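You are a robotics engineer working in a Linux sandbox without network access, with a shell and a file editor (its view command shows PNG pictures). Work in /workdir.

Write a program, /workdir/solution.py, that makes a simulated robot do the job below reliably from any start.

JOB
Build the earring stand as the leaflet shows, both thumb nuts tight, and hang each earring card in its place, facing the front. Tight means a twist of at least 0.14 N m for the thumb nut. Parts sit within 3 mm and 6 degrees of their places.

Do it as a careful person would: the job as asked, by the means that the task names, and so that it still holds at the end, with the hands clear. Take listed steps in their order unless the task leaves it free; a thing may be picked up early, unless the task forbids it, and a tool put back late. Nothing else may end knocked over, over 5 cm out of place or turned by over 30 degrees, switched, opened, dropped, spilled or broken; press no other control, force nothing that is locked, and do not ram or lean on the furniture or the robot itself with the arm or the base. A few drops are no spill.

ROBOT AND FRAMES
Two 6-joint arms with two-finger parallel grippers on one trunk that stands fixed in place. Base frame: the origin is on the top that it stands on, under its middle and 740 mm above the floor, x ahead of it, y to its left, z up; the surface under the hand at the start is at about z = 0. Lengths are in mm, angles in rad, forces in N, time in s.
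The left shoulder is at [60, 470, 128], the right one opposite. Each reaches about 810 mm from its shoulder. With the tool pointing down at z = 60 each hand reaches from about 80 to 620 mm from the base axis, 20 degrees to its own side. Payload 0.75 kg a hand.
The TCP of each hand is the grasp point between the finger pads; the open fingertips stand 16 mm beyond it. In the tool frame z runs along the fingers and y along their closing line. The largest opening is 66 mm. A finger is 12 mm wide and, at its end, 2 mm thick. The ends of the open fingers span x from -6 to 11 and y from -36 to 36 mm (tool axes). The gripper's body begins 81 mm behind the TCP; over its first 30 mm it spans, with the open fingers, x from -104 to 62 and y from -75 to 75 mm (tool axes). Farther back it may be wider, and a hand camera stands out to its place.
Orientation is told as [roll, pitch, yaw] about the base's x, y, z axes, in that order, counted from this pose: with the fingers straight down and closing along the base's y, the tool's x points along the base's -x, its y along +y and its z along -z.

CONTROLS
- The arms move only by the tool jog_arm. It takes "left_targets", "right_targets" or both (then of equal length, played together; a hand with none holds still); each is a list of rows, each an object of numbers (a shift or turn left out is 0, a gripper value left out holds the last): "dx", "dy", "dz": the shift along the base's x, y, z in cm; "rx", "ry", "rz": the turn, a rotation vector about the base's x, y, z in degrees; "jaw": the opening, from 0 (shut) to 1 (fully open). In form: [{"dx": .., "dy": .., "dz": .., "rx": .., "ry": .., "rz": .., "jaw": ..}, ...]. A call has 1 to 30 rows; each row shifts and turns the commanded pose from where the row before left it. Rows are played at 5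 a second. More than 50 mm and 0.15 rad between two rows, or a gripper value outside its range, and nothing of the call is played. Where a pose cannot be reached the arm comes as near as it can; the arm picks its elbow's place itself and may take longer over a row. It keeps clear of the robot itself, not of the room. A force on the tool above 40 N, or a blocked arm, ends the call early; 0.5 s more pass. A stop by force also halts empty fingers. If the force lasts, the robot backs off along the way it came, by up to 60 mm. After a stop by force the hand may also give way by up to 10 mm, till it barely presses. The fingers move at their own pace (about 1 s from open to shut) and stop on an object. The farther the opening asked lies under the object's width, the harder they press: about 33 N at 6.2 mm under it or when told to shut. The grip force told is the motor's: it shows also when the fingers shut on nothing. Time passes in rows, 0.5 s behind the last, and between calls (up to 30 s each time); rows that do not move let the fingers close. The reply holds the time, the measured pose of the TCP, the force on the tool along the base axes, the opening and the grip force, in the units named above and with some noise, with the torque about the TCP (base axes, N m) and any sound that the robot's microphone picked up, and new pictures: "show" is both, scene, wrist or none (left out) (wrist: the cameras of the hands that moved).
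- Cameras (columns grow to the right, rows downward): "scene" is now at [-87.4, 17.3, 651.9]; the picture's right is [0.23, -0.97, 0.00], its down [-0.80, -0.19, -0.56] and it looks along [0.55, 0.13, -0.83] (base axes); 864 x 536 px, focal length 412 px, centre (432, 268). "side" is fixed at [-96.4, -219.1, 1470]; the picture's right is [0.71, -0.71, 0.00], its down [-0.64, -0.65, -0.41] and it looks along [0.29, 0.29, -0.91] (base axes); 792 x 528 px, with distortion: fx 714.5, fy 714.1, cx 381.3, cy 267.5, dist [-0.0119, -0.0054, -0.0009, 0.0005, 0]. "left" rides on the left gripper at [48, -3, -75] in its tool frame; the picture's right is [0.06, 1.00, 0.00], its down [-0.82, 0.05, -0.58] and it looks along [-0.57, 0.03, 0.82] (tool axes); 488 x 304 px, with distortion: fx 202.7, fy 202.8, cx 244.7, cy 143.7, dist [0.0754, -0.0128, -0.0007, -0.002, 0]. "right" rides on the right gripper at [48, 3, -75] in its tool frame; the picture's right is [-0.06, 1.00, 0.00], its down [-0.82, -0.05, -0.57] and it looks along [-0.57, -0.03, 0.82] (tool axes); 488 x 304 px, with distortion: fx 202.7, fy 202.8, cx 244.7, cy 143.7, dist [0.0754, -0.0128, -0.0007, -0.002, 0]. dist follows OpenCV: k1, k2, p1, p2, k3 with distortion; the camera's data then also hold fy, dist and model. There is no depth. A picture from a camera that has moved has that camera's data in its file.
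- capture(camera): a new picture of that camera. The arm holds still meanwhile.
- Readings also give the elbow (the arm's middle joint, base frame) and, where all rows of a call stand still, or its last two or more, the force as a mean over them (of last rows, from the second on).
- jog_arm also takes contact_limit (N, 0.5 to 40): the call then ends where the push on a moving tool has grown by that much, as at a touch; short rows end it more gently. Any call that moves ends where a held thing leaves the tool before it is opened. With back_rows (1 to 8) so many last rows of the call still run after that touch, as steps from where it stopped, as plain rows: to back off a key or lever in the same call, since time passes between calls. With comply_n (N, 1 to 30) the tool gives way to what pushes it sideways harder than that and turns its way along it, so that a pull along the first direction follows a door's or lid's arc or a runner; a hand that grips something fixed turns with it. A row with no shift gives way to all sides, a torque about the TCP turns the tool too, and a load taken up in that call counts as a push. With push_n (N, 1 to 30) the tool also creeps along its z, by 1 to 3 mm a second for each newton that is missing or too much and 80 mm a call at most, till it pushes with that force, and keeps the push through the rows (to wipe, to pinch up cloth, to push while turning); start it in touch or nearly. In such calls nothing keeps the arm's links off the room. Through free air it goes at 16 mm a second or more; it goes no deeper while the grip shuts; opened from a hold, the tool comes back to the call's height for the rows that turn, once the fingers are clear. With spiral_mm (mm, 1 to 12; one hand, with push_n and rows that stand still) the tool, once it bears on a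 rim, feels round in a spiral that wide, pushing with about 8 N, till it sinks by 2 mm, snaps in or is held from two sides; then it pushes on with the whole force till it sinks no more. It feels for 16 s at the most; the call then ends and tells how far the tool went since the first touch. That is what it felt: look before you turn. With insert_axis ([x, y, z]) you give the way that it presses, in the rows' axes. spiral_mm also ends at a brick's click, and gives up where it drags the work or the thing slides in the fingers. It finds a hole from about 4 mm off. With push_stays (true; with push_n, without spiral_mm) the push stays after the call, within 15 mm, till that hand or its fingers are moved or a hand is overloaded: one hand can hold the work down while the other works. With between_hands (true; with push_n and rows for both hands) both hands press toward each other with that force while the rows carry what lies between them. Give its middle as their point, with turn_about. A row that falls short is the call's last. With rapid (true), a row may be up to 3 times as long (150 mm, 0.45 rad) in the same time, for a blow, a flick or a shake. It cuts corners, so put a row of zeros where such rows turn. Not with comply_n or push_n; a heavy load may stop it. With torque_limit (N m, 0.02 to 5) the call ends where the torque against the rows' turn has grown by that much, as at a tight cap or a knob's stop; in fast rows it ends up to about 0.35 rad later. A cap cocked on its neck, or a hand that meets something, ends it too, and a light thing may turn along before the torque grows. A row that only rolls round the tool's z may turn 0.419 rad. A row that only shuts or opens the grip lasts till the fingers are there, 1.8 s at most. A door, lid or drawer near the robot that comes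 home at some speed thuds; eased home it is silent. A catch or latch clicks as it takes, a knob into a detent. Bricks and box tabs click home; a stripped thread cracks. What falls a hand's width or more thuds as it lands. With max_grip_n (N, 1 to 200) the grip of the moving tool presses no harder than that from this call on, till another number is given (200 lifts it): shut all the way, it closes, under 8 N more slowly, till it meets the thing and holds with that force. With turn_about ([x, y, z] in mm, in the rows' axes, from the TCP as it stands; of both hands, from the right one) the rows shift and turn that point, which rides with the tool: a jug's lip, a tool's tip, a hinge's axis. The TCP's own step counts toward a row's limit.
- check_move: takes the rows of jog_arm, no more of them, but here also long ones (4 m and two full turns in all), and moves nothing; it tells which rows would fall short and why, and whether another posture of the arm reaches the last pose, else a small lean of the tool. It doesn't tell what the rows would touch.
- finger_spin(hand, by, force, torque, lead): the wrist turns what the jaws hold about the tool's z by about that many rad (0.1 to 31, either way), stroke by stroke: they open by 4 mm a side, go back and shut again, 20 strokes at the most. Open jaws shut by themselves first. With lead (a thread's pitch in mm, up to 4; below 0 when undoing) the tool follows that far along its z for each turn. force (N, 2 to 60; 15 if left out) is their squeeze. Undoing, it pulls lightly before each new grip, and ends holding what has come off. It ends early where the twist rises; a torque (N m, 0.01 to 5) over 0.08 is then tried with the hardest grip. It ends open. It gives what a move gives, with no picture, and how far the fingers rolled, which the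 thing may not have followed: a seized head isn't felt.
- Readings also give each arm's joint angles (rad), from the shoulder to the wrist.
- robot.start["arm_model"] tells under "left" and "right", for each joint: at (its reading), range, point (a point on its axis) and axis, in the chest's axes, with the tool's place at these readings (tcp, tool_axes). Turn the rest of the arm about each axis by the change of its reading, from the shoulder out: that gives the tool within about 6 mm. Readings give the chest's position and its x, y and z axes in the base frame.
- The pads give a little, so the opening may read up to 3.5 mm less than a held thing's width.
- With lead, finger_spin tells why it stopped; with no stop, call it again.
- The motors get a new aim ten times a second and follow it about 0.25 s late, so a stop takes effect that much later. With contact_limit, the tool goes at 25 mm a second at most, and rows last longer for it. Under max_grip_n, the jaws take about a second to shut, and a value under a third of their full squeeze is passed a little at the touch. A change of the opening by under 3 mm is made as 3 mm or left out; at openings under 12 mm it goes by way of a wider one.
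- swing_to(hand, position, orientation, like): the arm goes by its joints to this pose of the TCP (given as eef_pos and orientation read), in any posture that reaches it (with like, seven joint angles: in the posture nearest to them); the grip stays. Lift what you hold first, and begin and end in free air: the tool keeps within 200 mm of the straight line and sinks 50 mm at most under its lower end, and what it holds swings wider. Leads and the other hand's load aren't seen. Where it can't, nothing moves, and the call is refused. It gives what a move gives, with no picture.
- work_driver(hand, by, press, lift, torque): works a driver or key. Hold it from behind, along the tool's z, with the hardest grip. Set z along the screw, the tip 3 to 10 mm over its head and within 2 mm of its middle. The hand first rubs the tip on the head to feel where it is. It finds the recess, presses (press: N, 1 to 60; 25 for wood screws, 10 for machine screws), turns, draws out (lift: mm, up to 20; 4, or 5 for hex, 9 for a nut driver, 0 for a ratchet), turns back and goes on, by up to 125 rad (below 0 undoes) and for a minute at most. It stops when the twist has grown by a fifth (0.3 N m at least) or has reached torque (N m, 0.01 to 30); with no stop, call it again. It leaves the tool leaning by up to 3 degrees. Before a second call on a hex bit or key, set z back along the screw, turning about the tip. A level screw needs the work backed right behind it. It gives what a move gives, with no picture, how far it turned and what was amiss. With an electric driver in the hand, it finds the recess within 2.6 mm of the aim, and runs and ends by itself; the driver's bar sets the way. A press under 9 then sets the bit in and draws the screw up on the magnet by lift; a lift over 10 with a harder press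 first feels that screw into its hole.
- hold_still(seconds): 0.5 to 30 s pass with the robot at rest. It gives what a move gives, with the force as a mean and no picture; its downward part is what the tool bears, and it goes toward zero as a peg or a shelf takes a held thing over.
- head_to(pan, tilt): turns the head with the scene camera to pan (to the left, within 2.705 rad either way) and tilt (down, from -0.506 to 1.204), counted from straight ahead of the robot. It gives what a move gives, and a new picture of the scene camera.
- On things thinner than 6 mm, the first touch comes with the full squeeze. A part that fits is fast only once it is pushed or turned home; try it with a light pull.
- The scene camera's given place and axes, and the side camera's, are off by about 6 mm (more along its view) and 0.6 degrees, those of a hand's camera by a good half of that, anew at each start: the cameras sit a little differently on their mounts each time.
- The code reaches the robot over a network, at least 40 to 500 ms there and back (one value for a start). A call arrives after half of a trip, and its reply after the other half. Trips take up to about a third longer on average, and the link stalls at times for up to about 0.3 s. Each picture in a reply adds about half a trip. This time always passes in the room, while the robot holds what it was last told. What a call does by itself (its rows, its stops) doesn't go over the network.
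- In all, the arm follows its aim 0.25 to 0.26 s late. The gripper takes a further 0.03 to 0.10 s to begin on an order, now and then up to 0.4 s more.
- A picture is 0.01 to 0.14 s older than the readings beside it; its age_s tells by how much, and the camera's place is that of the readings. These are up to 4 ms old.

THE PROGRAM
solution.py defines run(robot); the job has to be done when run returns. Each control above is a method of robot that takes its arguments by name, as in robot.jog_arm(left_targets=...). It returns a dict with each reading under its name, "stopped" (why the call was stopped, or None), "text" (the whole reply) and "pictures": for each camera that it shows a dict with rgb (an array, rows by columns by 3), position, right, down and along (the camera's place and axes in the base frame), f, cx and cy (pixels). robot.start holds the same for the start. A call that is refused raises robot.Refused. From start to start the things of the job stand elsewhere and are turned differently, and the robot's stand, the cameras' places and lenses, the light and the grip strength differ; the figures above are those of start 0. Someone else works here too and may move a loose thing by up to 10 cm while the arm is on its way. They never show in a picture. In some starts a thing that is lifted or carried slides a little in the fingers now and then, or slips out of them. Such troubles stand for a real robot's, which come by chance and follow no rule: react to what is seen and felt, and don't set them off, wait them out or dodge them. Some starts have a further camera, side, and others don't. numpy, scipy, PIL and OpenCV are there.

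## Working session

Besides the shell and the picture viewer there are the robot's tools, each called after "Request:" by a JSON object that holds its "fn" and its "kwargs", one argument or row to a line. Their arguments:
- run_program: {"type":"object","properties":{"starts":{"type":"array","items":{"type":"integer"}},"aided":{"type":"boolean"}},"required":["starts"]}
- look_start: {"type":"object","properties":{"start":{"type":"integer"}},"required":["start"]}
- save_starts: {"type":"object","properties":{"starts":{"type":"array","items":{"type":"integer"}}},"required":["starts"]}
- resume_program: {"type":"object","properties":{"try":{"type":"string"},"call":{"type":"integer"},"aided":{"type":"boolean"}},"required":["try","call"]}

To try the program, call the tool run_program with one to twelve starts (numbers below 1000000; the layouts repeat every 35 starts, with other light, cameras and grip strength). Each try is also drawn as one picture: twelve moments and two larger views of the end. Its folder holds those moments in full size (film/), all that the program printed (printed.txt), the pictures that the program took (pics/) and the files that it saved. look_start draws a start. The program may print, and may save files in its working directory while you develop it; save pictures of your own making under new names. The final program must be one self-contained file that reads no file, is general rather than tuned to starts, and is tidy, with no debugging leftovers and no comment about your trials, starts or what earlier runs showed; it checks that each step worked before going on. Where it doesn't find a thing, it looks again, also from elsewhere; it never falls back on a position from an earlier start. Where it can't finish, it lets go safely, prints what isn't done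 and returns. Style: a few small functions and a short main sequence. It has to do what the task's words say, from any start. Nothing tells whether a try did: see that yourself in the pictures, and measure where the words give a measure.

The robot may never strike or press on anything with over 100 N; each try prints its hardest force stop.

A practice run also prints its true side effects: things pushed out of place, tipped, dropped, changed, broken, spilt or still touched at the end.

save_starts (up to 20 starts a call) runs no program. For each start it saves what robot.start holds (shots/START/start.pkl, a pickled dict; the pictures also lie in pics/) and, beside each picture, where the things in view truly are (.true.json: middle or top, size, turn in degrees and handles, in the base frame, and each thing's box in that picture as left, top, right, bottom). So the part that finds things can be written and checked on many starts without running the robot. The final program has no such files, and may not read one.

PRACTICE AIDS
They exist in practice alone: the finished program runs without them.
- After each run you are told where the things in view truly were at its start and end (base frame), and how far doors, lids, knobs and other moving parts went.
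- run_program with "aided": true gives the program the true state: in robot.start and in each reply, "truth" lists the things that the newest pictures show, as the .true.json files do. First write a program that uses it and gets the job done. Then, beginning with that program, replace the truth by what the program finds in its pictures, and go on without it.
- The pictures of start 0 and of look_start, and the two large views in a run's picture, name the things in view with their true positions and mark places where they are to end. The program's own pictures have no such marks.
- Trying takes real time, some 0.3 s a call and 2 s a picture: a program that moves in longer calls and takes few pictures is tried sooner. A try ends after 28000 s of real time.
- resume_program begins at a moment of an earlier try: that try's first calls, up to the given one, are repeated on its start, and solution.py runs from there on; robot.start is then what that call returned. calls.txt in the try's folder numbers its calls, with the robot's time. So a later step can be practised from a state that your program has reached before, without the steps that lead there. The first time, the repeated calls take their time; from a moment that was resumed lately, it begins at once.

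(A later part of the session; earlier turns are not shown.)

```bash
cd /workdir && cat src/c_view.py src/c_wsearch.py src/d_arm.py
```

```text
# ---------------------------------------------------------------- pictures

class View:
    """A picture without lens distortion, in which shapes can be drawn and fitted."""

    def __init__(self, picture):
        self.focal = np.array([picture["f"], picture.get("fy", picture["f"])])
        self.centre = np.array([picture["cx"], picture["cy"]])
        k = np.diag([*self.focal, 1.])
        k[:2, 2] = self.centre
        self.size = np.array(picture["rgb"].shape[1::-1])
        maps = cv2.initUndistortRectifyMap(k, np.array(picture.get("dist", np.zeros(5)), float), None, k,
                                           tuple(self.size), cv2.CV_32FC1)
        self.rgb = cv2.remap(picture["rgb"], *maps, cv2.INTER_CUBIC, borderMode=cv2.BORDER_REPLICATE)
        self.valid = ((maps[0] > 2) & (maps[0] < self.size[0] - 3) & (maps[1] > 2) & (maps[1] < self.size[1] - 3))
        self.light = self.rgb.astype(np.float32) + 18
        u, _, v = np.linalg.svd(np.c_[picture["right"], picture["down"], picture["along"]])
        self.pose = np.eye(4)
        self.pose[:3, :3], self.pose[:3, 3] = u @ v, picture["position"]

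    def pixels(self, points):
        return points[..., :2] / np.maximum(points[..., 2:], 1e-3) * self.focal + self.centre

    def rays(self, uv):
        xy = (np.asarray(uv, float) - self.centre) / self.focal
        return np.concatenate([xy, np.ones_like(xy[..., :1])], -1)

    def sample(self, image, uv):
        uv = uv.astype(np.float32)
        return cv2.remap(image, uv[..., 0], uv[..., 1], cv2.INTER_LINEAR, borderMode=cv2.BORDER_REPLICATE)

    def lookup(self, image, uv):
        u, v = np.moveaxis(np.clip(np.rint(uv), 0, self.size - 1).astype(int), -1, 0)
        return image[v, u]

    def draw(self, bodies):
        """For (shape, pose in the camera frame) pairs: the face seen in each pixel, and for each
        face its body, its plane (dotted with a ray it gives 1 / depth) and its expected log colour."""
        w, h = self.size
        face, near = np.zeros((h, w), int), np.zeros((h, w), np.float32)
        body, planes, colours = [-1], [np.zeros(3)], [TABLE]
        xs, ys = (np.arange(w) - self.centre[0]) / self.focal[0], (np.arange(h) - self.centre[1]) / self.focal[1]
        for k, (shape, m) in enumerate(bodies):
            for corners, normal, colour in shape.faces:
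                n = m[:3, :3] @ normal
                corners = place(m, corners)
                offset = n @ corners[0]
                if offset > -1e-3 or corners[:, 2].max() < NEAR:
                    continue
                uv = self.pixels(clip_near(corners))
                (x0, y0), (x1, y1) = np.clip([uv.min(0), uv.max(0) + 2], 0, self.size).astype(int)
                if x1 <= x0 or y1 <= y0:
                    continue
                inside = np.zeros((y1 - y0, x1 - x0), np.uint8)
                cv2.fillPoly(inside, [np.rint((uv - (x0, y0)) * 16).astype(np.int32)], 1, shift=4)
                plane = n / offset
                here = plane[0] * xs[x0:x1] + plane[1] * ys[y0:y1, None] + plane[2]
                here = np.minimum(here, 1 / max(corners[:, 2].min(), NEAR))
                front = (inside > 0) & (here > near[y0:y1, x0:x1])
                near[y0:y1, x0:x1][front], face[y0:y1, x0:x1][front] = here[front], len(body)
                body.append(k)
                planes.append(plane)
                colours.append(np.array(colour) * (0.62 + 0.38 * (self.pose[2, :3] @ n)))
        return face, np.array(body), np.array(planes), np.log(np.array(colours) + 18)

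    def edge_points(self, shape, m, drawing, step=5.):
        """Points on the shape's visible edges, with their direction in the picture and expected contrast."""
        face, body, planes, colours = drawing
        e = np.array(shape.edges)
        eye = inv(m)[:3, 3] - e[:, 0]
        front = np.einsum("eij,ej->ei", e[:, 2:], eye) > 0
        crease = (e[:, 2] * e[:, 3]).sum(1) < 0.87
        e = e[front.any(1) & (crease | ~front.all(1))]
        count = np.ceil(norm(e[:, 1] - e[:, 0], axis=1) / 0.5).astype(int)
        which = np.repeat(np.arange(len(e)), count)
        share = np.concatenate([(np.arange(n) + 0.5) / n for n in count])[:, None]
        along = e[which, 1] - e[which, 0]
        points = e[which, 0] + share * along
        q = place(m, points)
        uv = self.pixels(q)
        run = self.pixels(place(m, points + along / count[which, None])) - uv
        seen = (q[:, 2] > NEAR) & self.lookup(self.valid, uv)
        length = np.cumsum(norm(run, axis=1) * seen) // step
        keep = np.flatnonzero(seen & (np.diff(length, prepend=0) > 0))
        points, q, uv, tangent = points[keep], q[keep], uv[keep], unit(run[keep])
        normal = tangent[:, ::-1] * (-1, 1)
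        sides = [self.lookup(face, uv + s * 1.6 * normal) for s in (-1, 1)]
        hidden = (planes[self.lookup(face, uv)] * q).sum(1) > 1.02
        hidden &= np.any([(planes[s] * q).sum(1) > 1.02 for s in sides], 0)
        alike = (norm(planes[sides[0]] - planes[sides[1]], axis=1) < 1e-6) & (
            colours[sides[0]] == colours[sides[1]]).all(1)
        masked = cv2.dilate((colours[:, 0] < np.log(MASK[0] + 18.5))[face].astype(np.uint8), np.ones((7, 7)))
        ok = ~hidden & ~alike & (self.lookup(masked, uv) == 0)
        return points[ok], normal[ok], (colours[sides[1]] - colours[sides[0]])[ok]

    def edge_strength(self, uv, normal, contrast, reach):
        """Across each point, in half pixels: how strongly the picture steps as expected (0 to 1)."""
        across = np.arange(-2 * reach - 1, 2 * reach + 2)[None, :, None] / 2 * normal[:, None]
        tangent = normal[:, None, ::-1] * (1, -1)
        strip = np.mean([self.sample(self.light, uv[:, None] + across + t * tangent) for t in range(-2, 3)], 0)
        step, rise = np.log(strip[:, 2:] / strip[:, :-2]), norm(strip[:, 2:] - strip[:, :-2], axis=2)
        size = norm(step, axis=2)
        agree = np.einsum("nkc,nc->nk", step, unit(contrast)) / np.maximum(size, 1e-6)
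        trust = np.where(agree > -0.2, 1, 1 - np.clip(norm(contrast, axis=1, keepdims=True) / 0.5 - 0.3, 0, 0.8))
        left, mid, right = rise[:, :-2], rise[:, 1:-1], rise[:, 2:]
        peak = np.pad((mid >= left) & (mid > right), ((0, 0), (1, 1)))
        fine = np.pad(0.5 * (left - right) / np.minimum(left - 2 * mid + right, -1e-6), ((0, 0), (1, 1)))
        strength = peak * trust * (trust * size) ** 2 / ((trust * size) ** 2 + 0.07 ** 2)
        return strength, (np.arange(size.shape[1]) + np.clip(fine, -1, 1)) / 2 - reach

    def slopes(self, m, points, normal):
        """Pixels that each point moves across its edge for a small motion of its body."""
        q = place(m, points)
        g = normal * self.focal / q[:, 2:]
        g = np.c_[g, -(g * q[:, :2]).sum(1) / q[:, 2]] @ m[:3, :3]
        return np.c_[g, np.cross(points, g)]


def clip_near(corners):
    if corners[:, 2].min() >= NEAR:
        return corners
    out = []
    for a, b in zip(corners, np.roll(corners, -1, 0)):
        if a[2] >= NEAR:
            out.append(a)
        if (a[2] >= NEAR) != (b[2] >= NEAR):
            out.append(a + (b - a) * (NEAR - a[2]) / (b[2] - a[2]))
    return np.array(out)


def best_motion(strength, where, slopes, cov, offset, search):
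    """The small motion that brings most points onto edges; with search, sought over the whole of cov."""
    reach = (strength.shape[1] - 1) / 4
    rows, weight = np.arange(len(slopes)), inv(cov)

    def polish(x, widths):
        for width in widths:
            fit = strength * np.exp(-0.5 * ((where - (slopes @ x)[:, None]) / width) ** 2)
            k = fit.argmax(1)
            w = fit[rows, k] / (fit[rows, k] + 0.2) * 0.6 / width ** 2
            information = slopes.T @ (slopes * w[:, None])
            x = np.linalg.solve(information + weight, slopes.T @ (w * where[rows, k]) - weight @ offset)
        return fit[rows, k].sum() - (x + offset) @ weight @ (x + offset), x, information, fit[rows, k]

    starts = [np.zeros(6)]
    if search:
        rng, root, grid = np.random.default_rng(0), np.linalg.cholesky(cov), np.arange(strength.shape[1]) / 2
        tries = rng.normal(size=(3000, 6)) * 1.2
        for width, scatter in ((3., 0.4), (1.8, 0.15), (1.2, 0.)):
            kernel = np.exp(-0.5 * ((grid[:, None] - grid) / width) ** 2)
            soft = np.pad(np.tanh(strength @ kernel), ((0, 0), (1, 1))).astype(np.float32)
            soft[:, 1:-1] -= 0.5 * soft[:, 1:-1].mean(1, keepdims=True)
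            k = np.clip(np.rint(((tries @ root.T - offset) @ slopes.T + reach) * 2) + 1, 0, soft.shape[1] - 1)
            best = tries[np.argsort((tries ** 2).sum(1) - soft[rows, k.astype(int)].sum(1))[:30]]
            tries = np.repeat(best, 60, 0) + rng.normal(size=(1800, 6)) * scatter
        starts += list(best[::2] @ root.T - offset)
    return max((polish(x, (2, 1.5, 1, 1, 0.8, 0.8)) for x in starts), key=lambda result: result[0])[1:]


class Fit:
    """Moves a shape from its guessed pose in the camera frame onto the edges in a view.
    cov is the doubt of the guess, in the shape's frame; others are bodies that may hide it."""

    def __init__(self, view, shape, guess, cov, others=(), search=True):
        self.pose, self.cov, self.information = guess, cov, np.zeros((6, 6))
        self.count, self.share = 0, 0.
        for wide in (search, False, False):
            if wide or self.count == 0 or norm(slopes @ x) > 0.7 * np.sqrt(self.count):
                drawing = view.draw([(shape, self.pose), *others])
                points, normal, contrast = view.edge_points(shape, self.pose, drawing)
            self.count = len(points)
            if self.count < 8:
                self.share = 0.
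                return
            slopes = view.slopes(self.pose, points, normal)
            doubt = np.sqrt(((slopes @ cov) * slopes).sum(1))
            reach = int(np.clip(3 * np.percentile(doubt, 90), 5, 45)) if wide else 5
            strength, where = view.edge_strength(view.pixels(place(self.pose, points)), normal, contrast, reach)
            x, self.information, match = best_motion(strength, where, slopes, cov,
                                                     to_vec(inv(guess) @ self.pose), wide)
            self.pose = self.pose @ from_vec(x)
        self.points, self.match, self.share = points, match, match.mean()
        self.cov = inv(self.information + inv(cov))


def edge_maps(view, others):
    """How strongly the picture brightens near each pixel, for 16 directions; and the same for either sense."""
    level = cv2.GaussianBlur(np.log(view.light), (0, 0), 0.7)
    gx, gy = (cv2.Sobel(level, cv2.CV_32F, *order) / 4 for order in ((1, 0), (0, 1)))
    k = (gx ** 2 + gy ** 2).argmax(2)[..., None]
    gx, gy = (np.take_along_axis(g, k, 2)[..., 0] for g in (gx, gy))
    size = np.hypot(gx, gy) + 1e-6
    strength = size ** 2 / (size ** 2 + 0.12 ** 2) * view.valid * (view.draw(others)[0] == 0)
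    maps = []
    for angle in np.arange(16) * np.pi / 8:
        facing = np.clip((gx * np.cos(angle) + gy * np.sin(angle)) / size, 0, 1) ** 8
        near = cv2.blur(cv2.dilate((strength * facing).astype(np.float32), np.ones((3, 3))), (3, 3))
        maps.append(np.pad(near - 0.8 * cv2.blur(near, (21, 21)), 1))
    maps = np.array(maps)
    return np.concatenate([maps, np.maximum(maps[:8], maps[8:])])


def candidates(view, maps, shape, centre, reach, turns):
    """Poses of a shape that stands within reach of the centre, by how well its edges match; the best first."""
    to_view = inv(view.pose)
    step = 2.4 * place(to_view, centre[:3, 3])[2] / view.focal[0]
    shifts = np.stack(np.meshgrid(*[np.arange(-reach, reach + 1, step)] * 2, [0]), -1).reshape(-1, 3)
    in_view, found = (shifts @ to_view[:3, :3].T).astype(np.float32), []
    for turn in turns:
        m = to_view @ pose(centre[:3, 3], (0, 0, turn)) @ pose(-centre[:3, 3]) @ centre
        points, normal, contrast = view.edge_points(shape, m, view.draw([(shape, m)]), 2.)
        if len(points) < 8:
            continue
        some = np.linspace(0, len(points) - 1, min(len(points), 130)).astype(int)
        rise = contrast[some].mean(1)
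        kind = np.rint(np.arctan2(*(normal[some] * np.where(rise < 0, -1, 1)[:, None]).T[::-1]) * 8 / np.pi).astype(int)
        kind = np.where(abs(rise) > 0.45, kind % 16, 16 + kind % 8)
        for fine in (-8, -4, 0, 4, 8) if len(turns) > 1 else (0,):
            m = pose(centre[:3, 3], (0, 0, turn + fine)) @ pose(-centre[:3, 3]) @ centre
            uv = view.pixels(place(to_view @ m, points[some]).astype(np.float32) + in_view[:, None])
            u, v = np.moveaxis(np.clip(uv + 1.5, 0, view.size + 1).astype(int), -1, 0)
            score = maps[kind, v, u].mean(1)
            found += [(score[k], pose(shifts[k]) @ m) for k in np.argsort(-score)[:40]]
    best = []
    for _, m in sorted(found, key=lambda item: -item[0]):
        if all(norm(to_vec(inv(other) @ m) / (15, 15, 15, 1, 1, 0.3)) > 1 for other in best):
            best.append(m)
            if len(best) == 8:
                break
    return best


def likeness(view, shape, m, others):
    """How well the colours of a shape at this pose, and of the table round it, go with the picture's (-1 to 1)."""
    face, body, _, colours = view.draw([(shape, m), *others])
    own = (body[face] == 0).astype(np.uint8)
    area = (cv2.dilate(own, np.ones((7, 7))) > 0) & (body[face] <= 0) & view.valid
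    if area.sum() < 20:
        return 0.
    expected, seen = colours[face[area]], np.log(view.light[area])
    expected, seen = expected - expected.mean(0), seen - seen.mean(0)
    return (expected * seen).sum() / max(norm(expected) * norm(seen), 1e-6)


def find(view, shape, centre, reach, others, least):
    """The pose of a shape that stands on the table within reach of the centre, or None."""
    best = None
    for m in candidates(view, edge_maps(view, others), shape, pose((*centre, 0)), reach, range(0, 360, 20))[:3]:
        cov = moved(spread(5, 0.6), inv(m) @ view.pose) + spread((3, 3, 0.1), (0.1, 0.1, 2))
        fit = Fit(view, shape, inv(view.pose) @ m, cov, others)
        score = fit.share + likeness(view, shape, fit.pose, others)
        if score > least:
            least, best = score, view.pose @ fit.pose
    return best


# ---------------------------------------------------------------- the arm

DOWN = np.diag([-1., 1, -1, 1])
CAMERA = pose((48, -3, -75)) @ from_vec(np.r_[0, 0, 0, np.radians([-28.06, -26.44, 83.61])])
TIP = pose((-4, 0, -15.3))  # from between the fingertips to the TCP
JOINTS = [0, 1, 3, 4, 5, 6]
BANDS = np.radians([0.2, 0.5, 0.4, 0.1, 0.12, 0.25])  # how far each joint stops short of its aim


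class Trouble(Exception):
    """A step did not work."""


class Arm:
    """Moves an arm along paths of joint angles. It learns how far the joints sag and lag, and aims ahead by that."""

    def __init__(self, robot, hand):
        self.robot, self.hand = robot, hand
        model = robot.start["arm_model"][hand]
        chest = np.array(robot.start["chest position"])
        self.zero, self.range = np.array(model["at"])[JOINTS], np.array(model["range"])[JOINTS]
        self.axes, self.points = unit(np.array(model["axis"])[JOINTS]), np.array(model["point"])[JOINTS] + chest
        self.home = pose(model["tcp"] + chest)
        self.home[:3, :3] = Rotation.from_matrix(np.array(model["tool_axes"]).T).as_matrix()
        self.shoulder = self.points[1]
        self.read(robot.start)
        self.lag = np.r_[np.zeros(6), np.radians([1, 0.5]), BANDS]
        self.doubt = np.diag(np.r_[np.zeros(6), np.radians([0.4, 0.3]), BANDS / 3] ** 2)
        self.restart()

    def chain(self, q):
        """The tool's pose at these joint angles, and how it shifts and turns with each of them."""
        r, t, axes, points = np.eye(3), np.zeros(3), [], []
        for axis, point, angle in zip(self.axes, self.points, q - self.zero):
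            axes.append(r @ axis)
            points.append(r @ point + t)
            turn = cv2.Rodrigues(axis * angle)[0]
            r, t = r @ turn, t + r @ (point - turn @ point)
        m = np.eye(4)
        m[:3, :3], m[:3, 3] = r @ self.home[:3, :3], r @ self.home[:3, 3] + t
        return m, np.c_[np.cross(axes, m[:3, 3] - np.array(points)), axes].T

    def posture(self, tool):
        """The joint angles for a pose, with the elbow up."""
        out = tool[:3, 3] - self.shoulder
        swing = -np.arctan2(out[1], out[0])
        q = np.array([swing, 0.3, 1.3, 0, 1.5, swing + turn_about_z(tool @ DOWN)])
        for _ in range(14):
            m, jacobian = self.chain(q)
            step = np.linalg.solve(jacobian, difference(tool, m))
            q = q + step * min(1, 0.5 / max(abs(step).max(), 1e-9))
            if abs(step).max() < 2e-3:
                return np.r_[q[:5], wrap(q[5])]
        raise Trouble("a pose is out of the arm's reach")

    def read(self, reply):
        self.reply, self.width = reply, reply[self.hand + "_grip_width"]
        self.q = self.posture(pose(reply[self.hand + "_eef_pos"], np.degrees(reply[self.hand + "_orientation"])) @ DOWN)

    def paced(self, waypoints, speed):
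        """Joint angles, row by row, that lead through the waypoints, easing in and out."""
        waypoints = np.array([self.goal, *waypoints])
        places = np.array([self.chain(q)[0][:3, 3] for q in waypoints])
        times = np.maximum(norm(np.diff(places, axis=0), axis=1) / speed, abs(np.diff(waypoints, axis=0)).max(1) / 0.125)
        times = np.r_[0, np.cumsum(times + 1e-6)]
        count = int(np.ceil(times[-1] + min(times[-1], 2)))
        pace = np.minimum(np.minimum(np.arange(count) + 1, count - np.arange(count)), 3)
        return np.array([np.interp(np.cumsum(pace) / pace.sum() * times[-1], times, j) for j in waypoints.T]).T

    def lags(self, q):
        """What each figure of the lag adds to the joints' aim: an offset of the command, sag and friction."""
        tool, jacobian = self.chain(q)
        axes, sag = np.eye(6), np.zeros((6, 2))
        axes[3:, 3:], sag[1, 0], sag[2, 1] = tool[:3, :3], jacobian[2, 1] / 500, jacobian[2, 2] / 300
        return np.c_[np.linalg.solve(jacobian, axes), sag, np.diag(self.way)]

    def restart(self):
        """At first, and after a stop, the arm is aimed about where it is."""
        self.goal, self.way, self.missed = self.q, np.zeros(6), np.zeros(6)
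        self.lag[:6], self.doubt[:6], self.doubt[:, :6] = 0, 0, 0
        self.doubt[:6, :6] = spread(2.5, 0.7)
        self.command = self.chain(self.q + self.lags(self.q) @ self.lag)[0]

    def rows(self, path, nudge=0):
        """The rows that take the arm's goal along a path."""
        rows = []
        for q in path:
            moving = abs(q - self.goal) > 8e-4
            self.goal, self.way = np.where(moving, q, self.goal), np.where(moving, np.sign(q - self.goal), self.way)
            before, self.command = self.command, self.chain(self.goal + self.lags(self.goal) @ self.lag + nudge)[0]
            step = difference(self.command, before)
            parts = int(max(norm(step[:3]) / 49, norm(step[3:]) / 0.148)) + 1
            rows += [row(step / parts) for _ in range(parts)]
        return rows

    def roll(self, angle, rate):
        """The rows that turn the last joint alone to this angle, by rate degrees each."""
        turn = self.chain(self.goal + self.lags(self.goal)[:, 6:] @ self.lag[6:])[1][3:, 5] * (angle - self.goal[5])
        self.command[:3, :3] = Rotation.from_rotvec(turn).as_matrix() @ self.command[:3, :3]
        self.goal, count = np.r_[self.goal[:5], angle], int(norm(turn) / np.radians(rate)) + 1
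        return [row(np.r_[0, 0, 0, turn / count]) for _ in range(count)]

    def relax(self):
        """The rows that leave the arm resting where it is, pulling in no direction."""
        self.goal, self.way = self.q, np.zeros(6)
        return self.rows([self.q])

    def send(self, rows, **options):
        """Plays rows; tells whether they ran to their end."""
        rows = rows + [{}]
        for k in range(0, len(rows), 30):
            self.read(self.robot.jog_arm(**{self.hand + "_targets": rows[k:k + 30]}, **options))
            if self.reply["stopped"]:
                self.restart()
                return False
        return True

    def follow(self, path, jaw=None, pressing=False, nudge=0):
        """Plays a path. When pressing, the aim stays beyond where the tool has come to rest."""
        start, rows = self.q, self.rows(path, nudge) or [{}]
        if jaw is not None:
            rows[len(rows) // 2].update(opening(jaw))
        if not self.send(rows):
            raise Trouble("a move was cut short: " + self.reply["stopped"])
        if not pressing:
            self.missed, h = wrap(self.goal - self.q), self.lags(self.goal)
            noise = np.where(abs(self.q - start) > 0.01, 0.0035, 0.01) + np.maximum(abs(self.missed) - 0.02, 0)
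            gain = self.doubt @ h.T @ inv(h @ self.doubt @ h.T + np.diag(noise ** 2))
            self.lag, self.doubt = self.lag + gain @ (self.missed + nudge), self.doubt - gain @ h @ self.doubt
            self.doubt[:6, :6] += spread(0.15, 0.03)
            self.goal = self.q

    def grip(self, width):
        self.send([opening(width)])

    def twist(self):
        """The torque against a clockwise turn of the fingers."""
        return -self.chain(self.q)[0][:3, 2] @ self.reply[self.hand + "_torque"]


def row(step):
    return dict(zip(("dx", "dy", "dz", "rx", "ry", "rz"), np.r_[step[:3] / 10, np.degrees(step[3:])].tolist()))


def opening(width):
    return {"jaw": min(width / 66, 1.)}


def difference(a, b):
    """The shift and the turn, along the base's axes, that take pose b to pose a."""
    return np.r_[a[:3, 3] - b[:3, 3], Rotation.from_matrix(a[:3, :3] @ b[:3, :3].T).as_rotvec()]


def turn_about_z(m):
    return np.arctan2(m[1, 0], m[0, 0])


def wrap(angle):
    return (angle + np.pi) % (2 * np.pi) - np.pi


def hand_at(tips, yaw=0, pitch=0, roll=0):
    """The tool's pose with the fingertips at a point, pointing down; at yaw 0 its camera is on the -x side."""
    return pose(tips, (roll, pitch, yaw)) @ DOWN @ TIP


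def raised(m, height):
    return pose((0, 0, height)) @ m
```

```bash
cd /workdir && cat src/e_world.py src/f_cell.py src/g_survey.py
```

```text
# ---------------------------------------------------------------- where things are

class World:
    """A Kalman filter over the errors of the arm's readings, the hand camera's mount and the places of
    the three things that lie flat on the table. Every fit in a hand picture refines all of them."""

    OFFSET, FLEX, SHIFT, MOUNT, PLAY = slice(0, 6), slice(6, 8), slice(8, 11), slice(11, 17), slice(17, 26)
    FLAT = {"stand": slice(26, 29), "rack": slice(29, 32), "tray": slice(32, 35)}
    PLAY_SIZE = np.r_[np.radians([0.1, 0.1, 0.15, 0.4, 0.3, 0.2]), 0.5, 0.5, 0.7]

    def __init__(self, arm):
        self.arm, self.x, self.seen_at = arm, np.zeros(35), arm.q
        self.cov = np.diag(np.r_[np.radians([1.5, 1.5, 2, 2, 3, 3, 0.5, 0.5]), [2] * 3, [3] * 3,
                                 np.radians([0.5] * 3), self.PLAY_SIZE, [1] * 9] ** 2)

    def put(self, name, m, mm, deg):
        s = self.FLAT[name]
        self.x[s] = m[0, 3], m[1, 3], turn_about_z(m)
        self.cov[s], self.cov[:, s] = 0, 0
        self.loosen(name, mm, deg)

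    def loosen(self, name, mm, deg):
        self.cov[self.FLAT[name], self.FLAT[name]] += np.diag([mm, mm, np.radians(deg)]) ** 2

    def error(self, q, x):
        flex = np.r_[0, x[self.FLEX] * (np.sin(q[1]), np.sin(q[1] + q[2]) - 1), 0, 0, 0]
        return x[self.OFFSET] + x[self.PLAY][:6] + flex

    def shift(self, x):
        return pose(x[self.SHIFT] + x[self.PLAY][6:])

    def tool_at(self, q, x=None):
        x = self.x if x is None else x
        return self.shift(x) @ self.arm.chain(q + self.error(q, x))[0]

    def joints(self, tool):
        """What the joints read when the tool truly is at this pose."""
        q = self.arm.posture(inv(self.shift(self.x)) @ tool)
        q -= self.error(q - self.error(q, self.x), self.x)
        if q[2] < 0.36 or (q[:5] < self.arm.range[:5, 0]).any() or (q[:5] > self.arm.range[:5, 1] - 0.02).any():
            raise Trouble("a pose is out of the arm's reach")
        return np.r_[q[:5], wrap(q[5])]

    def where(self, name="tool", x=None):
        x = self.x if x is None else x
        if name == "table":
            return np.eye(4)
        if name in self.FLAT:
            v = x[self.FLAT[name]]
            return from_vec([v[0], v[1], 0, 0, 0, v[2]])
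        tool = self.tool_at(self.arm.q, x)
        return tool if name == "tool" else tool @ from_vec(x[self.MOUNT]) @ CAMERA

    def seen(self, name, x=None):
        return inv(self.where("camera", x)) @ self.where(name, x)

    def forget_play(self):
        keep = np.ones(len(self.x))
        keep[self.PLAY] = 0.97 * np.exp(-abs(self.arm.q - self.seen_at).max() / 0.4)
        self.x, self.cov, self.seen_at = self.x * keep, self.cov * np.outer(keep, keep), self.arm.q
        self.cov[self.PLAY, self.PLAY] += np.diag((1 - keep[self.PLAY] ** 2) * self.PLAY_SIZE ** 2)

    def doubt(self, name):
        guess = self.seen(name)
        h = np.array([to_vec(inv(guess) @ self.seen(name, self.x + d)) for d in np.eye(len(self.x)) * 1e-5]).T * 1e5
        return guess, h, h @ self.cov @ h.T + spread(0.1, 0.04)

    def observe(self, view, name, shape, others, least=0.5):
        guess, h, cov = self.doubt(name)
        fit = Fit(view, shape, guess, cov, others)
        if fit.share >= least:
            gain = self.cov @ h.T @ inv(cov)
            self.x = self.x + gain @ to_vec(inv(guess) @ fit.pose)
            self.cov = self.cov - gain @ (cov - fit.cov) @ gain.T
        return fit


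# ---------------------------------------------------------------- the hand among the parts

class Part:
    """A thing with its pose in a frame: the stand, the rack, the tray, the table or the tool."""

    def __init__(self, name, shape, frame, at=np.eye(4)):
        self.name, self.shape, self.frame, self.at = name, shape, frame, at
        lines = [edge[:2] for edge in shape.edges]
        for corners, _, _ in shape.faces:
            if len(corners) == 4:
                lines += list(np.linspace(corners[:2], corners[:1:-1], int(norm(corners[2] - corners[1]) / 25) + 1))
        points = np.concatenate([np.linspace(a, b, int(norm(b - a) / 12) + 2) for a, b in lines])
        self.outline = points[np.unique(np.round(points / 4), axis=0, return_index=True)[1]]


class Cell:
    """The left arm, its camera and all the parts."""

    def __init__(self, robot):
        self.robot, self.arm = robot, Arm(robot, "left")
        self.world, self.parts, self.view = World(self.arm), [], None

    def add(self, *part):
        self.parts.append(Part(*part))
        return self.parts[-1]

    def where(self, part):
        return self.world.where(part.frame) @ part.at

    def within(self, part, frame):
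        return inv(self.world.where(frame)) @ self.where(part)

    def hand_over(self, part, frame):
        part.at, part.frame = self.within(part, frame), frame

    def bodies(self, parts):
        frames = {frame: self.world.seen(frame) for frame in {part.frame for part in parts}}
        return [(fingers(self.arm.width), self.world.seen("tool"))] + [(p.shape, frames[p.frame] @ p.at) for p in parts]

    def look(self, *frames):
        """Takes a hand picture and refines the places of these frames; tells how well each was seen."""
        self.view = View(self.robot.capture(camera="left")["pictures"]["left"])
        self.world.forget_play()
        return [self.observe(frame) for frame in frames]

    def observe(self, frame):
        self.view.pose = self.world.where("camera")
        if frame == "tool":
            return self.world.observe(self.view, frame, fingers(self.arm.width, RUBBER), []).share
        shape = sum((part.shape.at(part.at) for part in self.parts if part.frame == frame), Shape())
        return self.world.observe(self.view, frame, shape, self.bodies([p for p in self.parts if p.frame != frame])).share

    def track(self, frame):
        """Takes a hand picture in which this frame has to be found, though it may have shifted."""
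        self.look()
        for mm, deg in ((1.5, 0.5), (4, 1.5), (10, 4)):
            self.world.loosen(frame, mm, deg)
            if self.observe(frame) >= 0.5:
                return
        raise Trouble(f"the {frame} is not where it was")

    def locate(self, part, cov, least=0.45):
        """Refines a part's pose within its frame from the last picture."""
        frame, self.view.pose = self.world.seen(part.frame), self.world.where("camera")
        fit = Fit(self.view, part.shape, frame @ part.at, cov, self.bodies([p for p in self.parts if p is not part]))
        if fit.share >= least:
            part.at = inv(frame) @ fit.pose
        return fit.share >= least

    def straight(self, target, end):
        """Poses along the straight way from the arm's goal to a target with the joint angles end."""
        start, here = self.arm.goal, self.world.tool_at(self.arm.goal)[:3, 3]
        count = int(max(norm(target[:3, 3] - here) / 20, abs(end - start).max() / 0.2)) + 1
        poses = []
        for share in np.linspace(0, 1, count + 1):
            poses.append(self.world.tool_at(start + share * (end - start)))
            poses[-1][:3, 3] = here + share * (target[:3, 3] - here)
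        return poses

    def leaning(self, tool):
        """The pose itself or, where it is out of reach, with the fingers leant outward; and its joint angles."""
        tips = tool @ inv(TIP)
        axis = unit(np.cross(tips[:3, 3] - self.arm.shoulder, (0, 0, 1)))
        for lean in np.radians(np.arange(0, 40, 3)):
            leant = from_vec(np.r_[0, 0, 0, axis * lean]) @ tips
            leant[:3, 3] = tips[:3, 3]
            try:
                return leant @ TIP, self.world.joints(leant @ TIP)
            except Trouble:
                continue
        raise Trouble("a pose is out of the arm's reach")

    def play(self, poses, speed, **options):
        path = np.array([self.arm.goal] + [self.leaning(m)[1] for m in poses])
        path[:, 5] = np.clip(np.unwrap(path[:, 5]), *(self.arm.range[5] * 0.997))
        self.arm.follow(self.arm.paced(path[1:], speed), **options)

    def go(self, *targets, speed=15, **options):
        """Short straight moves through the targets."""
        poses = [self.world.tool_at(self.arm.goal)]
        for target in targets:
            start, step = poses[-1], to_vec(inv(poses[-1]) @ target)
            count = int(max(norm(step[:3]) / 20, norm(step[3:]) / 0.2)) + 1
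            poses += [start @ from_vec(step * (k + 1) / count) for k in range(count)]
        self.play(poses[1:], speed, **options)

    def settle(self, target, mm, tries=3):
        """Goes to the target, and again until the tool rests within mm of it."""
        nudge = 0
        for _ in range(tries):
            self.go(target, nudge=nudge)
            if norm(difference(target, self.world.where())[:3] * (1, 1, 0.6)) < mm:
                return
            nudge = nudge + np.clip(0.4 * self.arm.missed, -0.003, 0.003)

    def hand_columns(self, width):
        """The underside of the hand and its load, as points in the tool frame with a radius each."""
        columns = [(52, 0, -62, 28), (-76, 0, -81, 38), (0, 0, -81, 40)]
        for s in (-1, 1):
            columns += [(4, s * width / 2, 15, 8), (0, s * (width / 2 + 8), -8, 16), (0, s * (width / 2 + 14), -32, 22),
                        (0, s * (width / 2 + 17), -56, 28), (0, s * 50, -81, 35)]
        load = [np.c_[place(p.at, p.outline), np.zeros(len(p.outline))] for p in self.parts if p.frame == "tool"]
        return np.concatenate([columns, *load])

    def obstacles(self, but=()):
        points = np.concatenate([place(self.where(p), p.outline) for p in self.parts if p.frame != "tool" and p not in but])
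        return points, cKDTree(points[:, :2])

    def lift_needed(self, tool, columns, obstacles, margin):
        """How far the tool must rise to pass over everything within the margin."""
        points, tree = obstacles
        under = place(tool, columns[:, :3])
        near = tree.query_ball_point(under[:, :2], columns[:, 3] + margin)
        return max(points[k, 2].max(initial=0) - z for k, z in zip(near, under[:, 2]))

    def travel(self, target, jaw=None, **options):
        """Goes to the target over everything that stands in the way: straight up, across, straight down."""
        poses = self.straight(*self.leaning(target))
        columns, obstacles = self.hand_columns(max(self.arm.width, jaw or 0)), self.obstacles()
        need = np.array([m[2, 3] + max(self.lift_needed(m, columns, obstacles, 20) + 18, 0) for m in poses])
        need = np.maximum(need, np.maximum(np.r_[need[1:], 0], np.r_[0, need[:-1]]))
        need = np.minimum(np.maximum.accumulate(need), np.maximum.accumulate(need[::-1])[::-1])
        up, down = ([raised(poses[k], z) for z in np.arange(0, need[k] - poses[k][2, 3], 25)] for k in (0, -1))
        across = [raised(m, z - m[2, 3]) for m, z in zip(poses, need)]
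        self.play(up[1:] + across + down[::-1], 38, jaw=jaw, **options)

    def awkwardness(self, tool, width, but=()):
        """A mark for a pose: the lean that it needs, a wrist near its limit and a lack of room count against it."""
        try:
            leant, q = self.leaning(tool)
        except Trouble:
            return 100
        columns, obstacles = self.hand_columns(width), self.obstacles(but)
        cramped = sum(self.lift_needed(leant, columns, obstacles, margin) > 0 for margin in (-4, 0, 3, 6, 10, 15))
        return np.degrees(norm(difference(leant, tool)[3:])) + 3 * cramped + 40 * max(abs(q[5]) - 2.8, 0) + abs(q[5]) / 9

    def carrying(self, part, target):
        """The tool's pose that puts the held part at the target."""
        return target @ inv(part.at)


# ---------------------------------------------------------------- finding things

TRAY_ROWS = [("black", "cream", "teal"), ("cream", "pink", "black"), ("black", "teal", "pink")]
WORK_MIDDLE, WORK_REACH = np.array([310, 220]), 330


def tray_slot(column, row):
    return pose((56 * (column - 1), 56 * (row - 1), 6), (-1.3, 0, 0)) @ pose((0, 3.15, 48.4))


def list_parts(cell):
    cell.add("base", BASE, "stand")
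    cell.add("rack", RACK, "rack")
    cell.add("tray", TRAY, "tray")
    for x in (0, -40):
        cell.add("side", SIDE, "rack", pose((x, -2, 16)))
    for x in (114, 88, 62):
        cell.add("rail", RAIL, "rack", pose((x, -8, 22), (0, 0, 90)))
    cell.add("sign", SIGN, "rack", pose((36, -8, 22), (0, 0, 90)))
    for row, colours in enumerate(TRAY_ROWS):
        for column, colour in enumerate(colours):
            cell.add(colour, CARDS[colour], "tray", tray_slot(column, row))


def clear_view(arm, position):
    """Takes a hand up and out of the head camera's way."""
    here = arm.chain(arm.q)[0]
    above = pose((*here[:2, 3], max(here[2, 3], 230))) @ DOWN
    arm.follow(arm.paced([arm.posture(above), arm.posture(pose(position) @ DOWN)], 38), jaw=66)


def head_view(cell, pan=0.35):
    reply = cell.robot.head_to(pan=pan, tilt=0.98)
    cell.arm.read(reply)
    return View(reply["pictures"]["scene"])


def shape_of(cell, frame):
    return sum((part.shape.at(part.at) for part in cell.parts if part.frame == frame), Shape())


def seen_from(cell, view, but=None):
    return [(p.shape, inv(view.pose) @ cell.where(p)) for p in cell.parts if p.frame != but]


def find_nuts(cell, view, centre, reach):
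    maps = edge_maps(view, seen_from(cell, view))
    return candidates(view, maps, NUT_FAR, pose((*centre, 0)), reach, [0])


def looking_at(point, distance, azimuth, elevation):
    """The tool's pose from which the hand camera has a point in the free part of its picture."""
    ray = pose(rpy=(0, elevation, azimuth))[:3, 0]
    tool = pose(rpy=(0, elevation - 75, azimuth)) @ DOWN
    return pose(point - ray * distance - tool[:3, :3] @ CAMERA[:3, 3]) @ tool


def survey(cell):
    list_parts(cell)
    clear_view(Arm(cell.robot, "right"), (330, -450, 240))
    clear_view(cell.arm, (200, 640, 270))
    view = head_view(cell)
    for frame, centre in (("stand", (320, 200)), ("rack", (350, 470)), ("tray", (400, 0))):
        m = find(view, shape_of(cell, frame), centre, 190, [], 1.0)
        if m is None:
            raise Trouble(f"the {frame} is not to be seen")
        cell.world.put(frame, m, 8, 1.5)
    for m in find_nuts(cell, view, (270, 60), 180)[:2]:
        cell.add("nut", NUT, "table", m)
    m = candidates(view, edge_maps(view, seen_from(cell, view)), LEAFLET, pose((500, 200, 0), (0, 0, -90)), 130, [0])[0]
    cell.add("leaflet", LEAFLET, "table", view.pose @ Fit(view, LEAFLET, inv(view.pose) @ m, spread((10, 15, 2), (5, 0.3, 3)), seen_from(cell, view)).pose)
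    middle = cell.world.where("stand")[:3, 3]
    for azimuth, jaw, frames in ((0, 66, ("tool", "stand", "rack", "tray")), (50, 35, ("tool", "stand", "rack")),
                                 (-70, 66, ("stand", "tray"))):
        cell.travel(looking_at(middle, 250, azimuth, 72), jaw=jaw)
        cell.look(*frames)
```

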